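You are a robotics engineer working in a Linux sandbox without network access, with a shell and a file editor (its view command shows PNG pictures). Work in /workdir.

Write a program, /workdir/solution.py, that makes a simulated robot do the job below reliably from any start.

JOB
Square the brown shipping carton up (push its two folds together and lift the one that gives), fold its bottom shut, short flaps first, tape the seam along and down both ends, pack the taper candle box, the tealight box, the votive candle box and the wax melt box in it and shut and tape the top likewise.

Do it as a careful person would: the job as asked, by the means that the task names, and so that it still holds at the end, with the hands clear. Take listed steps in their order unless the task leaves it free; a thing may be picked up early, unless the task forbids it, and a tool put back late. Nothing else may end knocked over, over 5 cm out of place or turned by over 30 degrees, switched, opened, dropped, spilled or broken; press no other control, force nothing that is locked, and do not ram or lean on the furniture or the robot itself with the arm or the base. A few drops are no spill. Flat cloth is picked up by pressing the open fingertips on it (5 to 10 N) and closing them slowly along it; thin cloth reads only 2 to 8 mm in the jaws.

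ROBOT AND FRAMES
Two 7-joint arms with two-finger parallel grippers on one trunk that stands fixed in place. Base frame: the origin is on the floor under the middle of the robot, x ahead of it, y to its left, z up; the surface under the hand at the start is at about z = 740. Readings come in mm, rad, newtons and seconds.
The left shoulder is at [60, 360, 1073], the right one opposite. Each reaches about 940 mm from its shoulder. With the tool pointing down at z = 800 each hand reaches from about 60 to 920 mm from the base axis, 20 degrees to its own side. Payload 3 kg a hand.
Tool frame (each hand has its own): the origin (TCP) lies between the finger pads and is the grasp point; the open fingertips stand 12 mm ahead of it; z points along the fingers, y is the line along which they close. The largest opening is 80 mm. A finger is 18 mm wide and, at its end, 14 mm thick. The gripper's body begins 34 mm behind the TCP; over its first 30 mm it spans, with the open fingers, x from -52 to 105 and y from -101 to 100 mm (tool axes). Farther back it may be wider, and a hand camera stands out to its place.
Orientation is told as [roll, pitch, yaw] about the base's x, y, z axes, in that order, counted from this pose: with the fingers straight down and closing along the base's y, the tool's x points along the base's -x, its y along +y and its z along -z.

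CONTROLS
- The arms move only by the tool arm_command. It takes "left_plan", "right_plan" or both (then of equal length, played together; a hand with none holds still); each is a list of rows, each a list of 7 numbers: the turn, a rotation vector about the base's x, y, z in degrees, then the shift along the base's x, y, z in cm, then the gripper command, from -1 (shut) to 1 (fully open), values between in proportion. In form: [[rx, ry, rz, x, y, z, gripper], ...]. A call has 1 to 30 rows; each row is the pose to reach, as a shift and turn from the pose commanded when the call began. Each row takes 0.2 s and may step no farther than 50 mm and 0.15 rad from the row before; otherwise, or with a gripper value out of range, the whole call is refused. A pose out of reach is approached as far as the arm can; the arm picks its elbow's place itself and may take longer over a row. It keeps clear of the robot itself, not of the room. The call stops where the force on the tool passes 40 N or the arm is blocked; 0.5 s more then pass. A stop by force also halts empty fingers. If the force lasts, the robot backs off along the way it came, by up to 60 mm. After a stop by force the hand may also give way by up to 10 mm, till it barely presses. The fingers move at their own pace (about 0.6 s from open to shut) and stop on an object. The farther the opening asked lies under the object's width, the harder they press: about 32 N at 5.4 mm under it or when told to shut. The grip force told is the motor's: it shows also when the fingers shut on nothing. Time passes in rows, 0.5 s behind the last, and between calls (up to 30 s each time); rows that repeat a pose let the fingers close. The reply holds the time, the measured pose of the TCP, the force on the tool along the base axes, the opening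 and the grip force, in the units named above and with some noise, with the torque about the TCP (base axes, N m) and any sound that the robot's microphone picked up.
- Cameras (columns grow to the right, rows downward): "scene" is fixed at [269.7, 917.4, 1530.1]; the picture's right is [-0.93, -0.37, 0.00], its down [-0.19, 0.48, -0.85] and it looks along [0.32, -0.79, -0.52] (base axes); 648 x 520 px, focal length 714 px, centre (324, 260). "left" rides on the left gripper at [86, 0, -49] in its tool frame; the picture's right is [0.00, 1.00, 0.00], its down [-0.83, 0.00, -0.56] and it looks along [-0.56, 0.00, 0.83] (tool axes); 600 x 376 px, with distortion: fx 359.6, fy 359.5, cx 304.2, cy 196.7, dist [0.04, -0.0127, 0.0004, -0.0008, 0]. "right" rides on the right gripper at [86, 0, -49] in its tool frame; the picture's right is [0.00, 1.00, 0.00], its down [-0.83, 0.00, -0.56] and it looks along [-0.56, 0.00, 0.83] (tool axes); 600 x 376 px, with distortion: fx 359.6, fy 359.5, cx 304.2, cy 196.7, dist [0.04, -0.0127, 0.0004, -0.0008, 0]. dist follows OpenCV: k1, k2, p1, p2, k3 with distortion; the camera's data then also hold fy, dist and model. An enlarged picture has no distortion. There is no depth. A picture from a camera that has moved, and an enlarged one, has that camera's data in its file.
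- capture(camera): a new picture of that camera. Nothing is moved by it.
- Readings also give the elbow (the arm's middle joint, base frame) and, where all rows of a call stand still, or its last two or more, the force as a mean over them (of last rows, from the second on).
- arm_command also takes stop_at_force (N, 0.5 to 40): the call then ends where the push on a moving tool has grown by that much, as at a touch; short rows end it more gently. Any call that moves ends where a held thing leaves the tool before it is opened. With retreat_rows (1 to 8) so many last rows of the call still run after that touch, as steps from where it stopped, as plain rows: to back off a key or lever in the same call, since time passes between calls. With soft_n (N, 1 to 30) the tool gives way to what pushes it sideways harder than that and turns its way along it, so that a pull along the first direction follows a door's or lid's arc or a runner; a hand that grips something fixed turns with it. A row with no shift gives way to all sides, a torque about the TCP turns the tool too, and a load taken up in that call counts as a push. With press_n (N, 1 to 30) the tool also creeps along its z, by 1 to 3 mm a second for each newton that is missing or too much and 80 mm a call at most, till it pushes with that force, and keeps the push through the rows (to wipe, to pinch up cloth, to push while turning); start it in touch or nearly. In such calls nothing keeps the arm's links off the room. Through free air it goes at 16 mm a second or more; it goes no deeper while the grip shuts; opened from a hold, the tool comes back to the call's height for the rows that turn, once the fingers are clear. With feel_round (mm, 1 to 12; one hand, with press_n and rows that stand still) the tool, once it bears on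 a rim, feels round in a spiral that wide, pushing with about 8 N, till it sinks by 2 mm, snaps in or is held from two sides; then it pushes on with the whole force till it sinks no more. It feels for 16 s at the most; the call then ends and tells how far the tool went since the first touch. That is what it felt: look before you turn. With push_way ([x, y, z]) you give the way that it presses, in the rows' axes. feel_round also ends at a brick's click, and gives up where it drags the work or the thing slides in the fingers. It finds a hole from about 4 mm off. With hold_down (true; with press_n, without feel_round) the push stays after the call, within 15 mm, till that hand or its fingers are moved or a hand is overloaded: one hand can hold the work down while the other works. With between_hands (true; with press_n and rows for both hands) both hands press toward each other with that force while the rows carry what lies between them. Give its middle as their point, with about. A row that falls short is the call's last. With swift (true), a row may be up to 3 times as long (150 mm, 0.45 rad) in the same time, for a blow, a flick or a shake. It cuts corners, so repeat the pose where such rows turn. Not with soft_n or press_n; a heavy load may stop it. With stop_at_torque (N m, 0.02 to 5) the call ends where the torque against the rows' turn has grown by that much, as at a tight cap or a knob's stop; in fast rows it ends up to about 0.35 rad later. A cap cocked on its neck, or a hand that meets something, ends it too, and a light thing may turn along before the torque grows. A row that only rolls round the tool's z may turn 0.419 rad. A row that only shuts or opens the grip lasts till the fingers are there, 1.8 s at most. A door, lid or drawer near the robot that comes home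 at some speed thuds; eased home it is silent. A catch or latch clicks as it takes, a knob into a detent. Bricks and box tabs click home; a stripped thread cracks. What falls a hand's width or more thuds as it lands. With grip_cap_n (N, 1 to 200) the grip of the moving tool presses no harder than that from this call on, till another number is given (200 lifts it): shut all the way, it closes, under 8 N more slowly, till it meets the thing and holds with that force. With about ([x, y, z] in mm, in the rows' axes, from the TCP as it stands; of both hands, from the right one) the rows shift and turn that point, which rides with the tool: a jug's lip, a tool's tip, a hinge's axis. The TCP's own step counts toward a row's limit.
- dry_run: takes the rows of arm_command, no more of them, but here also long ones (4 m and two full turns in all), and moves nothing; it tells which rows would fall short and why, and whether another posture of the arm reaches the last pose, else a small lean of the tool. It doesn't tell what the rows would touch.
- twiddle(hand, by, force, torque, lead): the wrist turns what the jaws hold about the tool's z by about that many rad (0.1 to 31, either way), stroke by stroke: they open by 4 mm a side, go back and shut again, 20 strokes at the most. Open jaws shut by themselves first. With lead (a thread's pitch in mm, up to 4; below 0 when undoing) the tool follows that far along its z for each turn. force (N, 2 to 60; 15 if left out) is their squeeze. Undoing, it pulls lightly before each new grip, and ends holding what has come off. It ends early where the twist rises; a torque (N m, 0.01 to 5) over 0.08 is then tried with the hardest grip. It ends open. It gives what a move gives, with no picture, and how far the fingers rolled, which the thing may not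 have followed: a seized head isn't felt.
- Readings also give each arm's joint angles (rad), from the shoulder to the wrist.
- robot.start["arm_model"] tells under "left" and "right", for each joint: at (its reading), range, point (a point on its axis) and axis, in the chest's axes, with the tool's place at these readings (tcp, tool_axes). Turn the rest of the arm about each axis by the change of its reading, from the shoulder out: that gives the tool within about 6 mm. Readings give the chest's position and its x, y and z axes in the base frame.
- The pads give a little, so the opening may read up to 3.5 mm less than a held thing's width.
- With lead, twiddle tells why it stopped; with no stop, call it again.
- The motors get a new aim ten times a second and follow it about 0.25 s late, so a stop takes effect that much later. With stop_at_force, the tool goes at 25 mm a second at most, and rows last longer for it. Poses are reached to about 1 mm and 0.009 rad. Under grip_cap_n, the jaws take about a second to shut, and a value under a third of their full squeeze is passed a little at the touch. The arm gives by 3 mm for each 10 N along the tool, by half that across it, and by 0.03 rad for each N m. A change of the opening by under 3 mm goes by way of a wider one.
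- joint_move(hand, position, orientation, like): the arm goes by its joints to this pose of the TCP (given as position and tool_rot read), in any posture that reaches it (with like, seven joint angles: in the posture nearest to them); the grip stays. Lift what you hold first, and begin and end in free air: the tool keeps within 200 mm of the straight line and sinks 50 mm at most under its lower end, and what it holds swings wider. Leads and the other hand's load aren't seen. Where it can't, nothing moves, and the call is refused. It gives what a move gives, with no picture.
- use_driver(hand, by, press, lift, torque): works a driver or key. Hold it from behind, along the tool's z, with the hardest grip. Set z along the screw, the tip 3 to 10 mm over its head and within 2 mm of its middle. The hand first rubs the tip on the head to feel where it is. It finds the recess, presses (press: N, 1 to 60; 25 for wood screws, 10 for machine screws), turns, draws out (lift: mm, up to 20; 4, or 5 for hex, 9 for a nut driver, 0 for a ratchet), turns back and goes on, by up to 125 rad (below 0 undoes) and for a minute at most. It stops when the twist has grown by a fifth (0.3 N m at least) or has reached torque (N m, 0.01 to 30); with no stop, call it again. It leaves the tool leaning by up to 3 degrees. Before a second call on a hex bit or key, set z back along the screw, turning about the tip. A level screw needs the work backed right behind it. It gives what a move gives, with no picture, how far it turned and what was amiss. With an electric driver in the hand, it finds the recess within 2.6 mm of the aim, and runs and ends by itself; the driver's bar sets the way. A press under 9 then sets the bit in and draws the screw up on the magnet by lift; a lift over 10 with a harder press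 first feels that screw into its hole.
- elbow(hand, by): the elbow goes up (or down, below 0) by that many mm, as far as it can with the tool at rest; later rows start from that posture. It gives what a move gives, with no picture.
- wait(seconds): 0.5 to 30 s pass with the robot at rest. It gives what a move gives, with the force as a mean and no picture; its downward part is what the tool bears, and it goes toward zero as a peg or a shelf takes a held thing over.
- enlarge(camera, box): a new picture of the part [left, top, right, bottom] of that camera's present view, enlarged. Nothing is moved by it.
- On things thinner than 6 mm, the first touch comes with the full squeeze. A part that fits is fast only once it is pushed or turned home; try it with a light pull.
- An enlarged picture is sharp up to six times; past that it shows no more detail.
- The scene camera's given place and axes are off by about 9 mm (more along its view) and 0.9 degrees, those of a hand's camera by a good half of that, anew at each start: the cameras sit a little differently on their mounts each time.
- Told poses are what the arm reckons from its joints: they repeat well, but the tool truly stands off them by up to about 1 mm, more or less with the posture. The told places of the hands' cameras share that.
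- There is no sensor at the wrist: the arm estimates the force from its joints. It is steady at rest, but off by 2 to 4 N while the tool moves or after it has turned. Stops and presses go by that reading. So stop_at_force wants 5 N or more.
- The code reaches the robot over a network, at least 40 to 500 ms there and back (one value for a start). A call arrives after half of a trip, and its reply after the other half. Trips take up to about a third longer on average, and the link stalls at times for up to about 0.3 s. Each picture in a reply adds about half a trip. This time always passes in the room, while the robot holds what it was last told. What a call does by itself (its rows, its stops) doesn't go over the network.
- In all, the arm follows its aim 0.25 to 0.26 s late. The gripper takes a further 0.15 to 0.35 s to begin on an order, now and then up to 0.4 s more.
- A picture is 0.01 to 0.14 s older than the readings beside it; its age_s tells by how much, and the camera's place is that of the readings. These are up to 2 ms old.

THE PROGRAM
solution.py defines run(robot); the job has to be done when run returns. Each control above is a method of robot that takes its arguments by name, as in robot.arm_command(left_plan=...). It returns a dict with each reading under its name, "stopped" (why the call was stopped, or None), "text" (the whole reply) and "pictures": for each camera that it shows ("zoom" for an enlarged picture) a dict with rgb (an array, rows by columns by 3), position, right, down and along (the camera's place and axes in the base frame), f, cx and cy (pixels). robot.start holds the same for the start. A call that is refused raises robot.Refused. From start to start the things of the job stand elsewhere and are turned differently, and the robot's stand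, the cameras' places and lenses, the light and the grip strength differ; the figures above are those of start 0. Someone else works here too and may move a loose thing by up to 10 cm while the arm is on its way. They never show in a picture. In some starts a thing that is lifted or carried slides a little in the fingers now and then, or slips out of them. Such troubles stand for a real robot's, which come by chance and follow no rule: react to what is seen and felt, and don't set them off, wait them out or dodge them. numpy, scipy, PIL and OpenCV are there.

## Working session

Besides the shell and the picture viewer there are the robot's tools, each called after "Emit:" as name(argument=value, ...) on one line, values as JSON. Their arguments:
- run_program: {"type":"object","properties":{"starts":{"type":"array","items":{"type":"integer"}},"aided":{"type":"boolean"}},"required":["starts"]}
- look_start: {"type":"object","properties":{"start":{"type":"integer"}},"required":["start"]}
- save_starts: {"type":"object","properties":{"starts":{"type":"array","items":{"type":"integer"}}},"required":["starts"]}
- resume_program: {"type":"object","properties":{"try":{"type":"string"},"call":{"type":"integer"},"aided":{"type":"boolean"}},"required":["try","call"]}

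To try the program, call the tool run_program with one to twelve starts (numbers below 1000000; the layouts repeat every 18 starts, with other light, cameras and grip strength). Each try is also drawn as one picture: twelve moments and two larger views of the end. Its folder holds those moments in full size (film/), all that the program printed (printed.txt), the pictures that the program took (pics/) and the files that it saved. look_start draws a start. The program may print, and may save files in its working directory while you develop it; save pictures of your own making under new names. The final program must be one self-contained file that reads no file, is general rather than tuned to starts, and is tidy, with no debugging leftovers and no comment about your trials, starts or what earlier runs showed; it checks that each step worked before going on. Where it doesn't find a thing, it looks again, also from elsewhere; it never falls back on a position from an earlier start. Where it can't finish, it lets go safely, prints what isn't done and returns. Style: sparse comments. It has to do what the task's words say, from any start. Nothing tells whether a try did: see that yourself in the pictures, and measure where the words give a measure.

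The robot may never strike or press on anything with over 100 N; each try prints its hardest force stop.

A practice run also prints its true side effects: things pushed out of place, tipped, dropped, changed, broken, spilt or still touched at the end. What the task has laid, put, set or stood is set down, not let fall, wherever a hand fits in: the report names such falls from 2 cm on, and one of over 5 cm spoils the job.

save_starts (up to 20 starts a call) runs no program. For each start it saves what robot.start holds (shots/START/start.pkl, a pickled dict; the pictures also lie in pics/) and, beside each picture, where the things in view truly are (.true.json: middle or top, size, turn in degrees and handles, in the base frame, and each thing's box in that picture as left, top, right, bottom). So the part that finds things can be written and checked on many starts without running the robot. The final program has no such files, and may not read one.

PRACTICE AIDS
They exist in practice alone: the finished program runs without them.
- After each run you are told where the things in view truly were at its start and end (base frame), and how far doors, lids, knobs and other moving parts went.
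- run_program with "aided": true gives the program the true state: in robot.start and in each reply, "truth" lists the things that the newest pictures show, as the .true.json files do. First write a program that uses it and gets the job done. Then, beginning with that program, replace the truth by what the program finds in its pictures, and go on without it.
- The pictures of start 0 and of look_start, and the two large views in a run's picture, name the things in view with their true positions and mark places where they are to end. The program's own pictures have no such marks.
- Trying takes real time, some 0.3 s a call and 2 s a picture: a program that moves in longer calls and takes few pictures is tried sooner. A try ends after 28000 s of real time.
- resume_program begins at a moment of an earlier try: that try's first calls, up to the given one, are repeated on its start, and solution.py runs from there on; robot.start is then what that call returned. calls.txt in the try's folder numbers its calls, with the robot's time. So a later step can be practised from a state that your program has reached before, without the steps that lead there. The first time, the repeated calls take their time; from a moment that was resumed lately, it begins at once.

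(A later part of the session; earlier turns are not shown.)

```bash
cd /workdir; cat src/c_eyes.py; cat src/z_dev.py; cat dev/tg.py; cat dev/drop.py; cat dev/ed.py
```

```text
class Eyes:
    """Finds the things with the hand cameras and keeps where each was last seen."""

    SURVEY = [{L: (vec(760, 230, TABLE), 50, 20, 400), R: (vec(620, -380, TABLE), -60, 25, 420)},
              {L: (vec(620, 180, TABLE), -20, 34, 520), R: (vec(720, -280, TABLE), 5, 30, 500)},
              {L: (vec(600, 50, TABLE), -90, 42, 500), R: (vec(560, -50, TABLE), 90, 42, 500)},
              {L: (vec(520, 130, TABLE), -170, 25, 480), R: (vec(520, -220, TABLE), 170, 25, 480)}]
    FLAP_STAGES = [(0, 0, 0, 0), (0, 61, 0, 61), (0, 75, 42, 75), (42, 85, 42, 85), (90, 90, 90, 90)]

    def __init__(self, robot, arms):
        self.robot, self.arms = robot, arms
        self.mounts = {h: np.zeros(6) for h in (L, R)}
        self.places, self.sizes = {}, {**BOXES, GUN: GUN_BULK}
        self.carton_model, self.carton, self.rim = FLAT_CARTON, None, None
        self.views, self.seen_at = [], None
        self.handled = set()
        self.edge = None

    def look(self, *hands, shrink=1):
        self.arms.wait()
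        return [View(self.arms.note(self.robot.capture(camera=h))['pictures'][h], self.mounts[h], self.arms.width(h), shrink)
                for h in hands]

    def viewpoint(self, h, target, bearing, slope, distance):
        """An easy pose from which the camera looks at a target, as nearly along the bearing as may be."""
        def pose(turn, nearer):
            Q = rot(Z, bearing + turn) @ rot(Y, 34 - slope + nearer) @ DOWN
            return target - Q @ (distance * vec(-0.56, 0, 0.83) + vec(86, 0, -49)), Q

        def cost(change):
            p, Q = pose(*change)
            wrist = p - 200 * Q[:, 2]
            folded = (330 if h == L else 470) - np.linalg.norm((p - SHOULDER[h])[:2])
            excess = vec(3 * stretch(h, (p, Q)) + 30, 2 * (30 - self.arms.wrist_room(h, (p, Q))), folded,
                         self.arms.wall + 150 - min(p[1], wrist[1]), 290 - min(p[0], wrist[0]))
            return abs(change[0]) + 3 * abs(change[1]) + np.maximum(excess, 0).sum()
        return pose(*min(itertools.product(range(-180, 180, 10), (0, 10, 20, -10, -20)), key=cost))

    def look_at(self, sights, height=1080):
        self.arms.travel({h: self.viewpoint(h, *sight) for h, sight in sights.items()}, height)
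        return self.look(*sights)

    def survey(self):
        """Finds everything from several sides, and with that how the cameras really sit on the hands."""
        views = [view for sights in self.SURVEY for view in self.look_at(sights, 1040)]
        self.work_out(views)

    def work_out(self, views):
        states = FLAT_CARTON.search([vec(530, 60, yaw, 2, 0, 0, 0, 0) for yaw in range(-180, 180, 5)], views[2:], 240, 12, 6)
        self.carton = max((FLAT_CARTON.refine(state, views, (8, 6, 4, 4)) for state in states),
                          key=lambda state: FLAT_CARTON.merit(state, views, 4))
        for name in COLOURS:
            self.locate(name, views, 5)
        sightings = [(FLAT_CARTON, self.carton, views)] + [(self.model(name), state, views) for name, state in self.places.items()]
        adjust(sightings, (12, 10, 8, 8, 6, 6, 5, 4, 4, 3, 3, 2, 2, 1.5, 1.2, 1.2), list(self.mounts.values()))
        if FLAT_CARTON.support(self.carton, views).mean() < 0.3:
            raise Failed('the flat carton was not found')
        self.places.clear()
        for name in COLOURS:
            self.locate(name, views)

        def line_support(start, tangent):
            points = start + np.outer(np.arange(0, 1100, 14), tangent)
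            middle = at_height(self.carton, TABLE) + heading(self.carton[2]) * 85
            points = points[clearance(points, middle, self.carton[2], (410, 273, 7)) > 5]
            return sum(((view.match(points, tangent, 2)[2] - 0.35) * view.shows(view.project(points))).sum() for view in views)
        self.edge = max(range(200, 560, 2), key=lambda x: line_support(vec(x, -520, TABLE), Y))
        self.arms.wall = max(range(-750, -440, 2), key=lambda y: line_support(vec(self.edge, y, TABLE), X))

    # Boxes and gun

    def model(self, name):
        return LYING_GUN if name == GUN else box_model(self.sizes[name])

    def locate(self, name, views, blur=1.5):
        """Takes a box's or the gun's place on the table from pictures, if they show it well."""
        spots = []
        for p in np.concatenate([view.blobs(COLOURS[name], TABLE + 35) for view in views]):
            if 200 < p[0] < 1100 and abs(p[1]) < 750 and all(np.linalg.norm(p - q) > 40 for q in spots):
                spots.append(p)
        if name == GUN:
            kinds = [(GUN_BULK, LYING_GUN, [heading(a) * 25 + Z * 54 for a in range(0, 360, 90)])]
        else:
            length, width, height = BOXES[name]
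            kinds = [(size, box_model(size), size * np.array(list(itertools.product((-0.44, 0.44), (-0.3, 0.3), [1]))))
                     for size in ((length, width, height), (length, height, width), (height, width, length))]
        found, masks = [], [view.coloured(COLOURS[name]) for view in views]
        for size, model, painted in kinds if name in self.handled else kinds[:1]:
            for spot in spots:
                turned = [vec(*spot[:2], yaw) for yaw in range(-180, 180 if name == GUN else 0, 9)]
                for state in model.search(turned, views, 49, 7, 2):
                    state = model.refine(state, views, np.maximum((6, 4, 3, 2, 1.5, 1.5), blur))
                    support = model.support(state, views, blur)
                    paint = at_height(state, TABLE) + painted @ rot(Z, state[2]).T
                    right, shown = np.hstack([view.read(mask, view.project(paint)) for view, mask in zip(views, masks)])
                    if len(support) > 30 and support.mean() > 0.62 and right[shown].sum() > 0.4 * shown.sum():
                        found.append((support.mean(), state, size))
        if found:
            _, self.places[name], self.sizes[name] = max(found, key=lambda f: f[0])
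        return bool(found)

    def find(self, name, h, height):
        """A close look at a thing, then wider ones until it is found."""
        sights = [sights[h] for sights in self.SURVEY] + [(vec(650, 480 * SIDE[h], TABLE), 0, 30, 520)]
        if name in self.places:
            place = at_height(self.places[name], TABLE + 30)
            bearing = azimuth(place - SHOULDER[h]) + 30
            sights = [(place, bearing, 34, 340), (place, bearing - 70, 30, 450)] + sights
        for sight in sights:
            if self.locate(name, self.look_at({h: sight}, height)):
                return self.places[name]
        raise Failed(f'the {name} was not found')

    def fit_fallen_gun(self, views):
        """Seeks the red handle in space, then turns the rest of the gun about it."""
        corner, pace = vec(self.edge - 80, -520, TABLE), 8
        grid = corner + pace * np.moveaxis(np.indices((110, 165, 50)), 0, -1)
        seen = np.array([view.read(view.coloured('red'), view.project(grid)) for view in views])
        redness = (seen[:, 0] & seen[:, 1]).sum(0) / (seen[:, 1].sum(0) + 1.)
        butts = grid.reshape(-1, 3)[np.argsort(-redness, None)[:1500]]
        slants = list(itertools.product(range(-180, 180, 8), range(-80, 81, 8)))
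        ways = np.array([heading(yaw) * cos(pitch) - Z * sin(pitch) for yaw, pitch in slants])

        def red_at(*distances):
            return sum(map_coordinates(redness, (butts - corner + ways[:, None] * d).T / pace, order=0) for d in distances)

        score, states = red_at(0, 20, 40, 60, 80, 100) - red_at(-35, 125), []
        for _ in range(12):
            i, j = np.unravel_index(score.argmax(), score.shape)
            score[np.ix_(np.linalg.norm(butts - butts[i], axis=1) < 55, ways @ ways[j] > 0.8)] = -1
            yaw, pitch = slants[j]
            rolled = [vec(0, 0, yaw, 0, pitch, roll) for roll in range(-180, 180, 15)]
            for state in rolled:
                state[[0, 1, 3]] = butts[i] - gun_axes(state) @ GUN_BUTT
            resting = [vec(*(butts[i] + heading(yaw) * 165)[:2], yaw + turn, TABLE + z, *slant)
                       for turn in range(-24, 25, 8) for z, *slant in GUN_RESTS]
            states += FALLEN_GUN.search(rolled + resting, views, 63, 9, 2)
        for count, blurs in ((24, (8, 8, 6, 5)), (4, (4, 3, 2, 1.5, 1.5))):
            states = sorted((FALLEN_GUN.refine(state, views, blurs) for state in states[:count]),
                            key=lambda state: -FALLEN_GUN.merit(state, views, blurs[-1], 2))
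        return states[0]

    def fallen_gun(self):
        """Finds the gun however it lies."""
        self.see_carton()
        views = self.views + [view for sights in self.SURVEY for view in self.look_at(sights)]
        self.arms.park(R)
        views += self.look_at({L: (vec(650, 480, TABLE), 0, 30, 520)}) + self.look_at({L: (vec(650, 450, TABLE), 80, 35, 520)})
        state = self.fit_fallen_gun(views)
        middle = gun_point(state, -45 * X)
        for turn in (45, -45):
            views += self.look_at({L: (middle, azimuth(middle - SHOULDER[L]) + turn, 25, 380)})
        state = self.fit_fallen_gun(views)
        if FALLEN_GUN.support(state, views).mean() < 0.5:
            raise Failed('the tape gun was not found')
        self.places[GUN] = state[:3]
        return state

    def held_gun(self):
        """How the gun lies in the left hand, off its place in a true grip, from the rims of its roll."""
        view, = self.look(L, shrink=3)
        p, Q = self.arms.pose(L)
        view.place, view.axes = GUN_TOOL @ Q.T @ (view.place - p) + GUN_GRIP, GUN_TOOL @ Q.T @ view.axes
        guesses = [vec(0, 0, 0, z, -0.77 * z, 0) for z in range(-24, 19, 3)]
        states = [HELD_GUN.refine(state, [view], (5, 4, 3, 3, 2, 2, 1.5, 1.5, 1, 1))
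                  for state in HELD_GUN.search(guesses, [view], 24, 2, 4)]
        state = max(states, key=lambda state: HELD_GUN.merit(state, [view]))
        support = HELD_GUN.support(state, [view])
        if len(support) < 40 or support.mean() < 0.6:
            raise Failed('the tape gun is not in the hand')
        return state

    # Carton

    def expect(self, rim, centre, yaw):
        self.rim, self.carton = rim, vec(*centre[:2], yaw, 90, 0, 0, 0, 0)

    def fit_carton(self, views, rim, wide):
        x, y, yaw = self.carton[:3]
        yaws = yaw + np.arange(-180 if wide else -30, 180 if wide else 31, 5)
        if rim:
            shapes = [(90, *bends) for bends in self.FLAP_STAGES] + [(skew, 0, 0, 0, 0) for skew in (62, 71, 80, 100, 109, 118)]
            kinds = [(STANDING_CARTON[rim], shapes)]
            yaws = range(-65, 115, 5) if wide else yaws
        else:
            kinds = [(FLAT_CARTON, [(2, 0, 0, 0, 0)]), (LYING_CARTON, [(skew, 0, 0, 0, 0) for skew in range(10, 91, 8)])]
        found = []
        for model, shapes in kinds:
            guesses = [vec(x, y, yaw, *shape) for yaw in yaws for shape in shapes]
            for state in model.search(guesses, views, 200 if wide else 50, 10, 4):
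                state = model.refine(state, views, (8, 6, 5, 4, 3, 3))
                if model is not LYING_CARTON or state[3] > 6:
                    found.append((model.merit(state, views, 3, 3), model, state))
        _, model, state = max(found, key=lambda f: f[0])
        if rim:
            for flap in (4, 6, 5, 7):
                bent = [np.r_[state[:flap], bend, state[flap + 1:]] for bend in (state[flap], *range(-30, 91, 5))]
                state = max(bent, key=lambda s: (model.support(s, views, 3, 4, flap) - 0.4).sum() - abs(s[flap] - state[flap]) / 10)
        state = model.refine(state, views, (3, 3, 2, 2, 1.5, 1.2))
        support = model.support(state, views)
        if len(support) < 150 or support.mean() < 0.42:
            return False
        self.carton_model, self.carton, self.rim = model, state, rim
        return True

    def see_carton(self, *other_rims):
        """The carton's middle, its long direction, its skew and its upper flaps' bends."""
        for turn, slope, distance in ((0, 38, 480), (-35, 30, 520), (25, 40, 520)):
            if self.seen_at == self.arms.last['clock']:
                break
            target = at_height(self.carton, TABLE + (self.rim - 40 if self.rim else 85 * sin(self.carton[3])))
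            if not self.rim:
                target += heading(self.carton[2]) * 85 * cos(self.carton[3])
            self.views = self.look_at({L: (target, turn - 35, slope, distance), R: (target, turn + 145, slope, distance)})
            self.arms.relax(L, R)
            if any(self.fit_carton(self.views, rim, wide) for rim in (self.rim, *other_rims) for wide in (False, True)):
                self.seen_at = self.arms.last['clock']
                for name, place in list(self.places.items()):
                    if self.model(name).merit(place, self.views, 1.5, 2) < 10:
                        self.locate(name, self.views)
        if self.seen_at != self.arms.last['clock']:
            raise Failed('the carton was not found')
        return at_height(self.carton, TABLE), heading(self.carton[2]), self.carton[3], self.carton[4:].copy()

    def posture(self, wanted, former):
        """How the carton stands now, in case an earlier attempt to turn it broke off."""
        self.see_carton(*{wanted, former} - {self.rim})
        return self.rim

    def in_carton(self, name):
        centre, s = at_height(self.carton, TABLE + 40), heading(self.carton[2])
        for bearing in (90, 0):
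            view, = self.look_at({R: (centre, self.carton[2] + bearing, 5, 330)}, TABLE + 250)
            if any(clearance(p, centre, azimuth(s), (LONG, SHORT, 99)) < 0 for p in view.blobs(COLOURS[name], centre[2])):
                self.places.pop(name, None)
                return True
        return False

    def confirm(self, *hands, name=None):
        """A last look before touching the carton or a named thing, in case it was moved meanwhile."""
        views = self.look(*hands, shrink=2)
        model, state = (self.model(name), self.places[name]) if name else (self.carton_model, self.carton)
        nearby, rival = [model.refine(s, views, (4, 3, 2)) for s in (state, *model.search([state], views, 110, 10, 1))]
        if np.linalg.norm((nearby - state)[:2]) < 6:
            state = nearby
        here, there = [model.support(s, views, 3) for s in (state, rival)]
        elsewhere = np.linalg.norm((rival - state)[:2]) > 12 and there.sum() > here.sum()
        if len(here) > 10 and here.mean() < max(0.4, there.mean() - 0.12 if elsewhere else 0):
            raise Failed(f'the {name or "carton"} was moved')

    def tape_cover(self, views, points, across):
        """For each point on the seam, whether a picture shows tape there that differs from the card beside it."""
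        covered = np.zeros(len(points), bool)
        for view in views:
            lanes = points[:, None] + np.outer((-62, -54, 54, 62, -8, -4, 0, 4, 8), across)
            tint, inside = view.read(view.tint, view.project(lanes))
            middle = np.median(tint[:, 4:], 1)
            unlike = np.min([np.linalg.norm(middle - tint[:, side].mean(1), axis=1) for side in ([0, 1], [2, 3])], 0)
            covered |= inside.all(1) & (unlike > 0.13)
        return covered


import pickle, base64, time, traceback
np.set_printoptions(precision=1, suppress=True, linewidth=200)
_count = [0]; _truth = {}; _pics = {}
def dbg(*a):
    with open('dbg.txt', 'a') as f: print(_count[0], *a, file=f)
def _hook(cls, name):
    old = getattr(cls, name)
    def deco(f): setattr(cls, name, lambda self, *a, **k: f(old, self, *a, **k))
    return deco
@_hook(Arms, 'note')
def _(old, self, reply):
    _count[0] += 1
    extra = [l[:150] for l in reply['text'].split('\n') if not l.startswith(('clock', 'left_', 'right_', 'chest')) and 'joints allow' not in l and 'so far' not in l and 'as much as was asked' not in l and l != 'taken' and l.strip()]
    extra = [l.replace('hand out of reach, approached as far as the arm can', 'SHORT').replace('(1 is at the shoulder)', '') for l in extra if 'mean over' not in l and not l.endswith('can: row 1')]
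    if extra: dbg('!!', *extra)
    _truth.update({t['name'].replace('brown shipping carton', 'C').replace('red tape', 'tape'): t for t in reply.get('truth') or []})
    _pics.update(reply.get('pictures') or {})
    if 'left_position' in reply:
        with open('log.txt', 'a') as f:
            for h in (L, R): print(_count[0], h[0], *[np.round(reply[h + k], d).tolist() for k, d in (('_position', 0), ('_tool_rot', 2), ('_force', 1), ('_joint angles', 2), ('_elbow', 0), ('_grip_width', 1))], file=f)
    return old(self, reply)
@_hook(Eyes, 'look')
def _(old, self, *hands, **k):
    _truth.clear(); _pics.clear()
    v = old(self, *hands, **k)
    who = [f.name for f in traceback.extract_stack() if f.name not in ('_', '<lambda>', 'look_at')][-1]
    pickle.dump(dict(pics=_pics, truth=_truth, poses={h: self.arms.pose(h) for h in (L, R)}, widths={h: self.arms.width(h) for h in (L, R)}, eyes=_state(self), stage=_stage[0], count=_count[0]), open(f'look_{_count[0]:03d}_{who}.pkl', 'wb'))
    return v
def _state(e): return {k: v for k, v in vars(e).items() if k in ('mounts', 'places', 'sizes', 'carton', 'rim', 'edge', 'handled')} | dict(wall=e.arms.wall)
@_hook(Eyes, 'fit_carton')
def _(old, self, views, rim, wide):
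    ok = old(self, views, rim, wide); t = true_carton(_truth, rim)
    dbg('C', *([self.carton.round(), f'{self.carton_model.support(self.carton, views).mean():.2f}', *(['err', (self.carton - t)[:4]] if t is not None else [])] if ok else ['NOT FOUND', rim, wide, t]))
    return ok
@_hook(Eyes, 'find')
def _(old, self, name, *a):
    p = old(self, name, *a); t = _truth.get(name)
    dbg('found', name, p, *([(p - t['centre'] - rot(Z, t['yaw']) @ vec(36.5, 9.6, 0) * (name == GUN))[:2], round(wrap(p[2] - t['yaw'], 180), 1)] if t else []))
    return p
def _tell(cls, name, show):
    @_hook(cls, name)
    def _(old, self, *a, **k):
        r = old(self, *a, **k); dbg(name, *show(self, a, r)); return r
_tell(Eyes, 'survey', lambda s, a, r: [s.edge, s.arms.wall, *s.mounts.values(), *[p.round() for p in s.places.values()]])
_tell(Eyes, 'fit_fallen_gun', lambda s, a, r: [r, f'{FALLEN_GUN.support(r, a[0]).mean():.2f}', *[_truth[GUN][k] for k in ('centre', 'yaw', 'tilt') if GUN in _truth]])
_tell(Eyes, 'held_gun', lambda s, a, r: [r])
_tell(Eyes, 'tape_cover', lambda s, a, r: [''.join('.#'[int(x)] for x in r)])
_tell(Arms, 'press', lambda s, a, r: [a[1], round(r, 1)])
_tell(Arms, 'grip', lambda s, a, r: [s.width(a[0]), s.squeeze(a[0])])
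_tell(Job, 'set_down', lambda s, a, r: [s.arms.pose(R)[0] - a[0][0]])
def save_state(j, what):
    dbg('==', what, 't', round(j.arms.last['clock']))
    pickle.dump(dict(eyes=_state(j.eyes) | dict(gun_home=j.gun_home), stage=_stage[0], count=_count[0], poses={h: j.arms.pose(h) for h in (L, R)}), open(f'state_{_count[0]}.pkl', 'wb'))
for _n in ('fold_short_flaps', 'fold_long_flap', 'tape', 'draw', 'taped', 'tip_gun', 'hang_gun'):
    _hook(Job, _n)(lambda old, self, *a, n=_n: (save_state(self, n), old(self, *a))[1])
_stage = [0]
@_hook(Job, 'plan')
def _(old, self):
    def wrapped(i, what, step):
        def go():
            _stage[0] = i; save_state(self, what)
            try: step()
            except Exception as e:
                dbg('FAILED', repr(e), [f'{f.name}:{f.lineno}' for f in traceback.extract_tb(e.__traceback__) if f.name not in ('_', '<lambda>', 'go')])
                _fails[0] += 1
                if _fails[0] > DEV['fails']: raise Halt
                raise
        return what, go
    first = 0
    if DEV['resume']:
        st = min(pickle.loads(base64.b64decode(DEV['resume'])), key=lambda st: sum(np.linalg.norm(st['poses'][h][0] - self.arms.pose(h)[0]) for h in (L, R))); vars(self.eyes).update(st['eyes']); self.arms.wall = st['eyes']['wall']; self.gun_home = st['eyes'].get('gun_home'); self.eyes.sizes[GUN] = GUN_BULK; first = st['stage']; _count[0] = st['count']
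    return [wrapped(i, *p) for i, p in enumerate(old(self))][first:DEV['until']]
_fails = [0]
class Halt(Exception): pass
_run = run
def run(robot):
    try: _run(robot)
    except Halt: print('halted at call', _count[0])
import sys,pickle,glob,time,types
from multiprocessing import Pool
exec(''.join(open(f'/workdir/src/{n}.py').read() for n in ('a_base','b_arms','c_fit','c_eyes')))
cv2.setNumThreads(1)
np.set_printoptions(precision=0,suppress=True,linewidth=200)
sys.path.insert(0,'/workdir/dev'); from pk import ld,grid
def one(a):
    r,s,lo,hi=a
    ds=[d for d in map(ld,sorted(glob.glob(f'/workdir/runs/{r}_start{s}/look_*.pkl'))) if lo<=d['count']<=hi]
    e=Eyes(None,None); vars(e).update(ds[0]['eyes'])
    views=[View(p,e.mounts[h],d['widths'][h]) for d in ds for h,p in d['pics'].items() if h!='scene']
    t=[d['truth']['tape gun'] for d in ds if 'tape gun' in d['truth']]
    t0=time.time(); st=e.fit_fallen_gun(views); T=gun_axes(st); sup=FALLEN_GUN.support(st,views)
    return (s,len(views),st,f'{sup.mean():.2f}',len(sup),round(time.time()-t0),*((st[[0,1,3]]-T@vec(36.5,9.6,0)-t[-1]['centre'],t[-1]['yaw'],t[-1]['tilt']) if t else ()))
if __name__=='__main__':
    for r in Pool(4).map(one,[('063',*a) for a in ((13,211,249),(15,183,221),(17,189,229),(9,661,698),(6,720,758),(5,211,228),(7,210,228),(2,230,249),(2,796,807))]): print(*r)
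_drop = {}; _todo = {}
@_hook(Arms, '__init__')
def _(old, self, robot):
    old(self, robot)
    r = np.random.default_rng(int(robot.start['pictures']['scene']['rgb'].sum()))
    def some(*ranges): return int(r.integers(*ranges[r.integers(len(ranges))]))
    _todo.update({st: some((10, 42), (18, 42), (25, 58), (258, 285)) for st in (4, 11)})
    for st in (7, 8, 9, 10):
        if r.random() < 0.35: _todo[st] = some((12, 20), (14, 24), (18, 34))
    dbg('drops', _todo)
@_hook(Arms, 'grip')
def _(old, self, h, *a):
    old(self, h, *a); _drop[h] = _todo.pop(_stage[0], None)
@_hook(Arms, 'play')
def _(old, self, rows, **o):
    for h in rows:
        if _drop.get(h) is not None and self.opening[h] == 0 and self.width(h) > 15:
            n = len(rows[h])
            if _drop[h] < n:
                k = _drop.pop(h)
                if k: old(self, {a: r[:k] for a, r in rows.items()}, **o)
                old(self, {h: [self.aim[h]] * 5}, grip_cap_n=1)
                w = self.width(h); dbg('DROP at', self.aim[h][0], w)
                self.opening[h] = w + (40 if h == L else 10); old(self, {h: [self.aim[h]] * 8}, grip_cap_n=200)
                self.opening[h] = 0; old(self, {h: [self.aim[h]] * 4})
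                self.last['stopped'] = 'dev drop'; return False
            _drop[h] -= n
    return old(self, rows, **o)
def sub(name,*pairs):
    f=f'/workdir/src/{name}.py' if '/' not in name else name; s=open(f).read()
    for a,b in zip(pairs[::2],pairs[1::2]):
        if isinstance(a,tuple):
            i=s.index(a[0]); j=s.index(a[1],i) if a[1] else len(s); s=s[:i]+b+s[j:]
        else:
            assert s.count(a)==1,(s.count(a),a); s=s.replace(a,b)
    open(f,'w').write(s)
```

```bash
cd /workdir; sed -n 1,400p src/d_job.py
```

```text
class Job:
    """Each step looks first, does what is still missing and raises Failed if that did not work."""

    # Box: place along the seam, turn of the hand from the seam, grips off the box's middle, the box it lies on.
    PACKING = {'taper candle box': (30, 47, [6], None), 'tealight box': (30, 47, [0, -22, 22], 'taper candle box'),
               'votive candle box': (-33, 133, [32], None), 'wax melt box': (-33, 133, [28], 'votive candle box')}

    def __init__(self, robot):
        self.arms = Arms(robot)
        self.eyes = Eyes(robot, self.arms)
        self.gun_home = self.gun_hold = self.gun_as_taken = None
        self.box_in_hand, self.jumbled = None, False

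    def plan(self):
        part = functools.partial
        return [('finding the things', self.eyes.survey),
                ('bringing the boxes within reach', self.gather),
                ('squaring the carton', self.square),
                ('standing it bottom up', self.stand_up),
                ('folding and taping the bottom', part(self.shut, UPENDED)),
                ('putting the tape gun down', self.put_gun_back),
                ('turning the carton over', self.turn_over),
                *[(f'packing the {name}', part(self.pack, name)) for name in BOXES],
                ('folding and taping the top', part(self.shut, UPRIGHT)),
                ('putting the tape gun back', self.put_gun_back),
                ('taking the hands away', part(self.arms.park, L, R))]

    def let_go(self):
        """Puts down what is held and takes the hands out of the work."""
        arms = self.arms
        for h in (R, L):
            if (self.gun_hold if h == L else self.box_in_hand) is None and arms.squeeze(h) > 5:
                if arms.width(h) > 15:
                    arms.move({h: (at_height(arms.aim[h][0], TABLE + 30), arms.aim[h][1])}, 5, stop_at_force=6)
                arms.jaws({h: arms.width(h) + 15})
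        arms.withdraw()
        if self.box_in_hand:
            self.put_back()
        if self.gun_hold:
            arms.park(R)
            self.return_gun()
        arms.park(L, R)

    # Where things go

    def outline(self, name, by=0):
        place = self.eyes.places[name] + by
        if name == GUN:
            return [rectangle(place, place[2], (-57, 120), (-73, 56)), rectangle(place, place[2], (-192, -57), (-45, -12))]
        return [footprint(place, self.eyes.sizes[name])]

    def outlines(self, but=None):
        return [shape for name in self.eyes.places if name != but for shape in self.outline(name)]

    def turning_spot(self):
        """Where the lying carton can be turned round."""
        rims = np.concatenate([np.linspace(r, np.roll(r, 1, 0), 12).reshape(-1, 2) for r in self.outlines()])

        def cost(p):
            room = np.linalg.norm(rims - p[:2], axis=1).min()
            return 10 * max(0, 200 - room) + 3 * max(0, 225 - room) + abs(p[0] - 520) + 0.5 * abs(p[1] - 110)
        return min((vec(x, y, TABLE) for x in self.eyes.edge + np.arange(85, 290, 10) for y in range(-60, 300, 10)), key=cost)

    def working_spot(self):
        """Where and how the carton stands so that both arms can work on it and the boxes can be picked up."""
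        others = self.outlines()
        hands = [rectangle(place, place[2], (-55, 55), (-105, 105)) for name, place in self.eyes.places.items() if name != GUN]

        def seam(p):
            return azimuth(p - SHOULDER[L]) + 58 - 4 * ramp(p[0], 500, 540)

        def cost(p):
            outline = rectangle(p, seam(p), (-125, 125), (-90, 90))
            reach = np.linalg.norm((p - SHOULDER[L])[:2])
            holder = p + heading(seam(p)) * 90 + Z * 220, leaning(heading(seam(p) - 45), 30, X)
            return (10 * max(0, 45 - least_gap(outline, others)) + 3 * max(0, 15 - least_gap(outline, hands))
                    + abs(reach - 545) + 0.3 * abs(p[1] - 40) + 3 * max(0, stretch(R, holder)))
        spot = min((vec(x, y, TABLE) for x in self.eyes.edge + np.arange(100, 300, 10) for y in range(-40, 260, 10)), key=cost)
        return spot, seam(spot)

    # Squaring

    def square(self):
        arms = self.arms
        centre, u, skew, _ = self.eyes.see_carton()
        if skew > 55:
            return
        w = np.cross(Z, u)
        stopper, lifter = (L, R) if u[1] < 0 else (R, L)
        others = self.outlines()

        def room(offset):
            fingers = ((288, 325), (offset - 12, offset + 12)), ((-170, -120), (offset - 42, offset + 42))
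            return min(10, *[least_gap(rectangle(centre, azimuth(u), *f), others) for f in fingers]) - abs(offset) / 20
        centre = centre + w * max(range(-20, 21, 5), key=room)
        floor = {L: 0., R: 0.}

        def stop(s, z, tilt):
            return tip_at(centre + u * s + Z * (z + floor[stopper]), leaning(-u, tilt, -u), x=9)

        def hook(s, z, tilt):
            Q = leaning(u, tilt, -w * np.sign(w[0]))
            return tip_at(centre + u * s + Z * (z + floor[lifter]), Q, y=40 * np.sign(Q[:, 1] @ u))

        def folds(a, closer):
            """The hands at the two folds with the carton open by a degrees."""
            give = max(0, 27 - 66 * cos(a) / sin(a))
            return {stopper: stop(-139 + closer - give, 0.8, 5 + 17.5 * ramp(a, 25, 55)),
                    lifter: hook(122 - closer + 170 * cos(a) + 3 * ramp(a, 40, 90), 3.9 + 170 * sin(a), 6 - 5 * ramp(a, 60, 90))}

        start = max(2, skew)
        arms.opening.update({stopper: 40, lifter: 80})
        beside = {stopper: stop(-150, 2.5, 0), lifter: hook(300, 4, 6) if start < 6 else folds(start, -8)[lifter]}
        arms.travel({h: shifted(pose, Z * 50) for h, pose in beside.items()}, TABLE + 220)
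        self.eyes.confirm(L, R)
        arms.go(beside, 15)
        for h in (L, R) if start < 6 else (stopper,):
            gone = arms.press({h: -Z}, 5, 9, 'the table')
            floor[h] = 4 - gone
            arms.shift({h: Z * gone})
        arms.go(folds(start, -7), 5)
        rest = arms.at_rest()
        arms.go(folds(start, 0), 2)
        closer = arms.press({stopper: u, lifter: -u}, 7 if start < 6 else 3, 7, 'the folds', rest)
        for first, last in itertools.pairwise([start] + [a for a in (12, 20, 28, 90) if a > start]):
            poses = [folds(a, closer) for a in steps([first, last], 2)]
            arms.go({h: [pose[h] for pose in poses] for h in (L, R)})
            if last < 30 and not 1.5 < (arms.force(lifter) - rest[lifter]) @ u < 25:
                raise Failed('the fold did not give')
        arms.press({lifter: -Z}, 14, 10, 'the raised fold', rest)
        arms.go({stopper: [stop(-190, 15, 22), stop(-215, 70, 20), stop(-330, 130, 20), stop(-350, 260, 10)]}, 25)

        # Card springs back, so the creases are bent well past square.
        top = arms.aim[lifter]
        for arc in ([(90, 0), (105, 0), (130, 2)], [(130, 2), (90, 2), (75, 7), (65, 20)]):
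            arms.go({lifter: [shifted(top, 170 * (u * cos(a) + Z * (sin(a) - 1)) + Z * up) for a, up in steps(arc, (2.5, 9))]})
            arms.wait(6)
        arms.shift({lifter: Z * 60 + u * 5}, 15)
        self.eyes.carton[3] = 68
        if self.eyes.see_carton()[2] < 55:
            raise Failed('the carton did not stay open')

    def turn_lying(self):
        """Turns the open carton between both hands until its bottom faces the left arm."""
        arms = self.arms
        for attempt in range(3):
            centre, u, skew, _ = self.eyes.see_carton()
            turn = wrap(180 - azimuth(u))
            spot = self.turning_spot()
            if abs(turn) < 15 and np.linalg.norm(spot - centre) < 60:
                return
            top = centre + u * 170 * cos(skew) + Z * (170 * sin(skew) - 3)
            left = np.sign((rot(Z, turn / 2) @ u)[1])
            out = {L: u * left, R: -u * left}
            beside = {h: (top + out[h] * (158 if out[h] @ u < 0 else 151), frame(-Z, out[h])) for h in out}
            arms.opening.update({L: 80, R: 80})
            arms.travel({h: shifted(beside[h], Z * 60) for h in out}, TABLE + 260)
            self.eyes.confirm(L, R)
            arms.go(beside, 20)
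            rest = arms.at_rest()
            arms.shift({h: -15 * out[h] for h in out}, 5)
            arms.press({h: -out[h] for h in out}, 4, 14, 'the carton', rest)
            held = dict(arms.aim)
            ways = [(centre + (spot - centre) * ramp(t, 0, 0.35), rot(Z, turn * ramp(t, 0.15, 1))) for t in np.linspace(0, 1, 40)]
            self.eyes.carton[:3] = *spot[:2], 180
            arms.go({h: [(p + T @ (held[h][0] - centre), T @ held[h][1]) for p, T in ways] for h in out}, 15)
            arms.shift({h: rot(Z, turn) @ out[h] * 20 for h in out}, 8)
        raise Failed('the carton could not be turned')

    def stand_up(self):
        """Takes the carton by an upper flap and stands it bottom up on the working spot."""
        arms = self.arms
        if self.eyes.posture(UPENDED, None) == UPENDED:
            return
        self.turn_lying()
        centre, u, skew, _ = self.eyes.see_carton()
        w = np.cross(Z, u)
        grip, Q = centre + u * (170 * cos(skew) - 30) + Z * (170 * sin(skew) + 5) - w * 118, frame(w, u)
        arms.opening[L] = 40
        arms.park(R)
        arms.travel({L: (grip - w * 70, Q)}, TABLE + 260)
        self.eyes.confirm(L)
        arms.go({L: (grip, Q)}, 5, stop_at_force=12)
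        arms.grip(L, 0.6, 9, 'the flap')
        pivot = centre + w * 136.5
        arms.go({L: [(pivot + rot(-u, 90 * t) @ (grip - pivot) - w * 200 * t + Z * 12 * ramp(t, 0, 0.3), rot(-u, 90 * t) @ Q)
                     for t in np.linspace(0, 1, 30)]})
        spot, seam = self.working_spot()
        p, Q = arms.aim[L]
        turn = rot(Z, wrap(seam + 5 - azimuth(-u)))
        self.eyes.expect(UPENDED, spot, seam + 5)
        arms.go({L: (at_height(spot + turn @ w * 84, p[2]), turn @ Q)}, 12, 3)
        arms.shift({L: -Z * 12}, 3)
        arms.jaws({L: 30})
        arms.shift({L: Z * 50}, 15)
        self.eyes.see_carton()

    # Folding

    def shut(self, rim):
        for _ in range(9):
            right, far, left, near = self.eyes.see_carton()[3]
            if min(left, right) > 64 and self.taped(rim):
                return
            if max(left, right) < 15 and min(far, near) < 50:
                self.fold_short_flaps(rim)
            elif max(far, near) < 50:
                raise Failed('a long flap is in before the short ones')
            elif left < 33:
                self.fold_long_flap(L, rim)
            elif right < 33:
                self.fold_long_flap(R, rim)
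            else:
                self.tape(rim)
        raise Failed('the flaps did not stay shut')

    def fold_short_flaps(self, rim):
        """Both hands bend the short flaps in at once, so that their pushes cancel and square the carton."""
        arms = self.arms
        centre, s, skew, _ = self.eyes.see_carton()
        normal = rot(Z, skew - 90) @ s
        deepest = {L: 120, R: 120} if rim == UPENDED else {L: 108, R: 102}

        def pose(h, bend, reach):
            side = SIDE[h]
            bend = min(bend, deepest[h])
            inward = -side * unit(normal + (s - normal) * ramp(bend, 0, 80))
            Q = frame(-Z, side * rot(Z, 70) @ s)
            point = (centre + side * s * LONG / 2 + Z * (rim - 4.5) + reach * (Z * cos(bend) + inward * sin(bend))
                     + 2 * (Z * sin(bend) - inward * cos(bend)))
            return tip_at(point, Q, y=54 * np.sign(Q[:, 1] @ inward))

        arms.opening.update({L: 80, R: 80})
        arms.travel({h: pose(h, -14, 130) for h in (L, R)}, TABLE + rim + 150)
        self.eyes.confirm(L, R)
        arms.go({h: pose(h, -24, 64) for h in (L, R)}, 15)
        arc = steps([(-24, 64), (0, 60), (90, 59), (105, 60), (120, 64), (90, 59), (60, 66), (30, 120)], (5, 8))
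        arms.go({h: [pose(h, *a) for a in arc] for h in (L, R)})

    def fold_long_flap(self, h, rim):
        """A fingertip takes the flap down by its edge. The other hand keeps the short flaps down till it covers them."""
        arms = self.arms
        centre, s, _, bends = self.eyes.see_carton()
        k = np.cross(Z, s)
        start, edge, inward = bends[2 if h == L else 0] - 1, FLAP - 3, -SIDE[h] * k

        def holder(along, up, roll):
            Q = rot(-k, roll) @ leaning(-k, 28, k)
            return tip_at(centre + s * along + k * 4 + Z * (rim + up), Q, x=-9, y=-54 * np.sign(Q[:, 1] @ s))

        def folder(bend, reach):
            point = (centre - inward * SHORT / 2 + s * (132 if h == L else 0) + Z * rim
                     + reach * (Z * cos(bend) + inward * sin(bend)) + 2 * (Z * sin(bend) - inward * cos(bend)))
            return tip_at(point, leaning(-inward, 20, -inward))

        def fold(*arc):
            arms.go({h: [folder(*a) for a in steps(arc, (3, 4))]})

        first = h == L and start < 25
        arms.opening.update({L: 80, R: 80})
        arms.travel({h: folder(start, 125), **({R: holder(-72, 120, 15)} if first else {})}, TABLE + rim + 150)
        self.eyes.confirm(L, R)
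        if first:
            arms.go({R: holder(-72, 55, 15)}, 15)
            way = (-72, 55, 15), (-66, 22, 15), (-47, 20, 15), (-48, 0, 13), (-54, -6.5, 0)
            arms.go({R: [holder(*a) for a in steps(way, (4, 4, 2))]})
        fold((start, 100), (start, edge), (48, edge))
        if first:
            arms.go({R: [shifted(arms.aim[R], Z * 36 - k * 8), shifted(arms.aim[R], Z * 105 - k * 35)]}, 12)
            arms.shift({R: Z * 20 - k * 120})
        fold((48, edge), (89, edge), (89, edge), (89, edge), (70, edge + 1), (55, edge + 5), (45, 115))

    # Taping

    def gun_pose(self, hub, turn):
        p, Q = self.gun_hold or (GUN_GRIP, GUN_TOOL)
        return hub + turn @ p, turn @ Q

    def gun_lying(self, place, up=0.):
        return self.gun_pose(at_height(place, TABLE + GUN_MIDDLE + up), rot(Z, place[2]))

    def gun_upright(self, roller, s, lean, pry=0.):
        """The gun nose down, leaning toward s; pry turns the hand further, to press the roller on a wall."""
        k = np.cross(Z, s)
        turn = rot(k, lean) @ np.column_stack([-Z, -s, k])
        p, Q = self.gun_pose(roller - turn @ GUN_ROLLER, turn)
        return p, rot(k, pry) @ Q

    def gun_swing(self):
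        """The lowest way on which the gun turns from lying over its place to upright beyond the carton."""
        eyes, blocks = self.eyes, self.blocks(GUN)
        s = heading(eyes.carton[2])
        lying = self.gun_lying(self.gun_home, 30)
        turned = lying[0], rot(Z, azimuth(s) - 120 - self.gun_home[2]) @ lying[1]
        upright = self.gun_upright(at_height(eyes.carton, TABLE + eyes.rim + 60) + s * 185, s, 30)
        balls, radii = (np.array([0 * Z, GUN_ROLLER, GUN_BUTT]) - GUN_GRIP) @ GUN_TOOL, vec(70, 55, 50)

        def raised(pose):
            points = pose[0] + balls @ pose[1].T
            room = np.min([points[:, 2] - TABLE] + [clearance(points, *b) for b in blocks], 0)
            return pose if (room > radii).all() else raised(shifted(pose, Z * 5))

        way = [raised(self.arms.drawn_in(L, blend(a, b, t))) for a, b, count in ((lying, turned, 5), (turned, upright, 28))
               for t in np.linspace(0, 1, count)]
        heights = np.maximum.accumulate([p[2] for p, _ in way[1:] + way[-1:]])
        return [(at_height(p, z), Q) for (p, Q), z in zip(way, heights)]

    def check_gun(self):
        """Measures how far the gun has slid and swung in the fingers."""
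        x, y, _, z, pitch, _ = self.eyes.held_gun() - self.gun_as_taken
        hub = rot(Y, -pitch) @ (vec(x, y, z) - GUN_GRIP)
        grip = vec(-np.sqrt(hub[0] ** 2 + hub[1] ** 2 - GUN_GRIP[1] ** 2), GUN_GRIP[1], -hub[2])
        self.gun_hold = grip, rot(Y, -pitch) @ GUN_TOOL
        return np.linalg.norm(grip - GUN_GRIP) + abs(pitch)

    def gun_in_reach(self, place):
        return self.hand_fits(L, self.gun_lying(place), 40, self.blocks(GUN), beyond=12)

    def take_gun(self):
        arms, eyes = self.arms, self.eyes
        before, place = eyes.places.get(GUN), eyes.find(GUN, L, 1040)
        pushed_off = before is not None and np.linalg.norm((place - before)[:2]) > 15 and not self.gun_in_reach(place)
        if self.gun_home is None:
            self.gun_home = before if pushed_off else place
        if pushed_off:
            raise OutOfReach('the tape gun was pushed out of reach')
        arms.opening[L] = 40
        arms.travel({L: self.gun_lying(place, 70)}, 1000)
        eyes.confirm(L, name=GUN)
        arms.go({L: self.gun_lying(place)}, 10)
        arms.grip(L, 16, 28, 'the tape gun')
        self.gun_as_taken = self.eyes.held_gun()
        if np.abs(self.gun_as_taken).max() > 7:
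            raise Failed('the tape gun sits badly in the hand')
        self.gun_hold = GUN_GRIP, GUN_TOOL
        arms.shift({L: Z * 30}, 6)
        self.check_gun()

    def return_gun(self):
        arms = self.arms
        if arms.width(L) > 10:
            (p, Q), way = arms.aim[L], self.gun_swing()
            way = way[np.argmin([np.linalg.norm(turn_between(Q, pose[1])) for pose in way])::-1]
            height = max(p[2], way[0][0][2] + np.linalg.norm((way[0][0] - p)[:2]) / 4)
            arms.go({L: [(at_height(p, height), Q), *way, self.gun_lying(self.gun_home, 30)]}, 25, 6)
            try:
                self.check_gun()
                arms.go({L: self.gun_lying(self.gun_home, 1)}, 5)
                self.eyes.places[GUN], self.gun_home = self.gun_home, None
            except Failed:
                arms.move({L: self.gun_lying(self.gun_home, 1)}, 5, stop_at_force=6)
        self.gun_hold = None
        arms.jaws({L: max(40, arms.width(L) + 18)})
        arms.shift({L: Z * 40 - arms.aim[L][1][:, 2] * 33}, 12)

    def put_gun_back(self):
        if self.gun_home is not None:
            self.fetch_gun()
            self.take_gun()
            self.return_gun()

    def tape(self, rim):
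        """One strip: up the near wall, along the seam, down the far wall, while the right hand holds the flaps."""
        arms = self.arms
        if self.gun_home is not None:
            self.fetch_gun()
        centre, s, _, bends = self.eyes.see_carton()
        k = np.cross(Z, s)
        gap_middle = FLAP * (sin(bends[0]) - sin(bends[2])) / 2
        here = -160, 90, 0, 0

        def holder(along, across, up, side, tilt):
            toward = rot(Z, side) @ s
            return tip_at(centre + s * along + k * across + Z * (rim + up), leaning(toward, tilt, toward), x=9)

        def roller(along, up, lean, pry):
            return self.gun_upright(centre + s * along - k * 2 + Z * (rim + up), s, lean, pry)

        def roll(*way, pace=4):
            nonlocal here
            arms.go({L: [roller(*a) for a in steps([here, *way], (pace, pace, 3, 3))]})
            here = way[-1]

        arms.park(R)
        self.take_gun()
        arms.go({L: self.gun_swing() + [roller(170, 85, 30, 0), roller(*here)]}, 25, 6)
        if self.check_gun() > 16:
            raise Failed('the tape gun slid in the hand')
        arms.opening[R] = 80
        roll((-165, 20, 0, 0), pace=15)
        arms.travel({R: holder(80, gap_middle, 110, -8, 10)}, TABLE + rim + 120)
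        self.eyes.confirm(R)
        roll((-160, -44, 0, 0), pace=15)
        arms.go({R: holder(80, gap_middle, 32, -8, 10)}, 5, stop_at_force=20)
        arms.opening[R] = 56
        way = (80, gap_middle, 32, -8, 10), (80, 0, 5, -60, 30), (80, 0, -6, -60, 30)
        arms.go({R: [holder(*a) for a in steps(way, 3)]})
```

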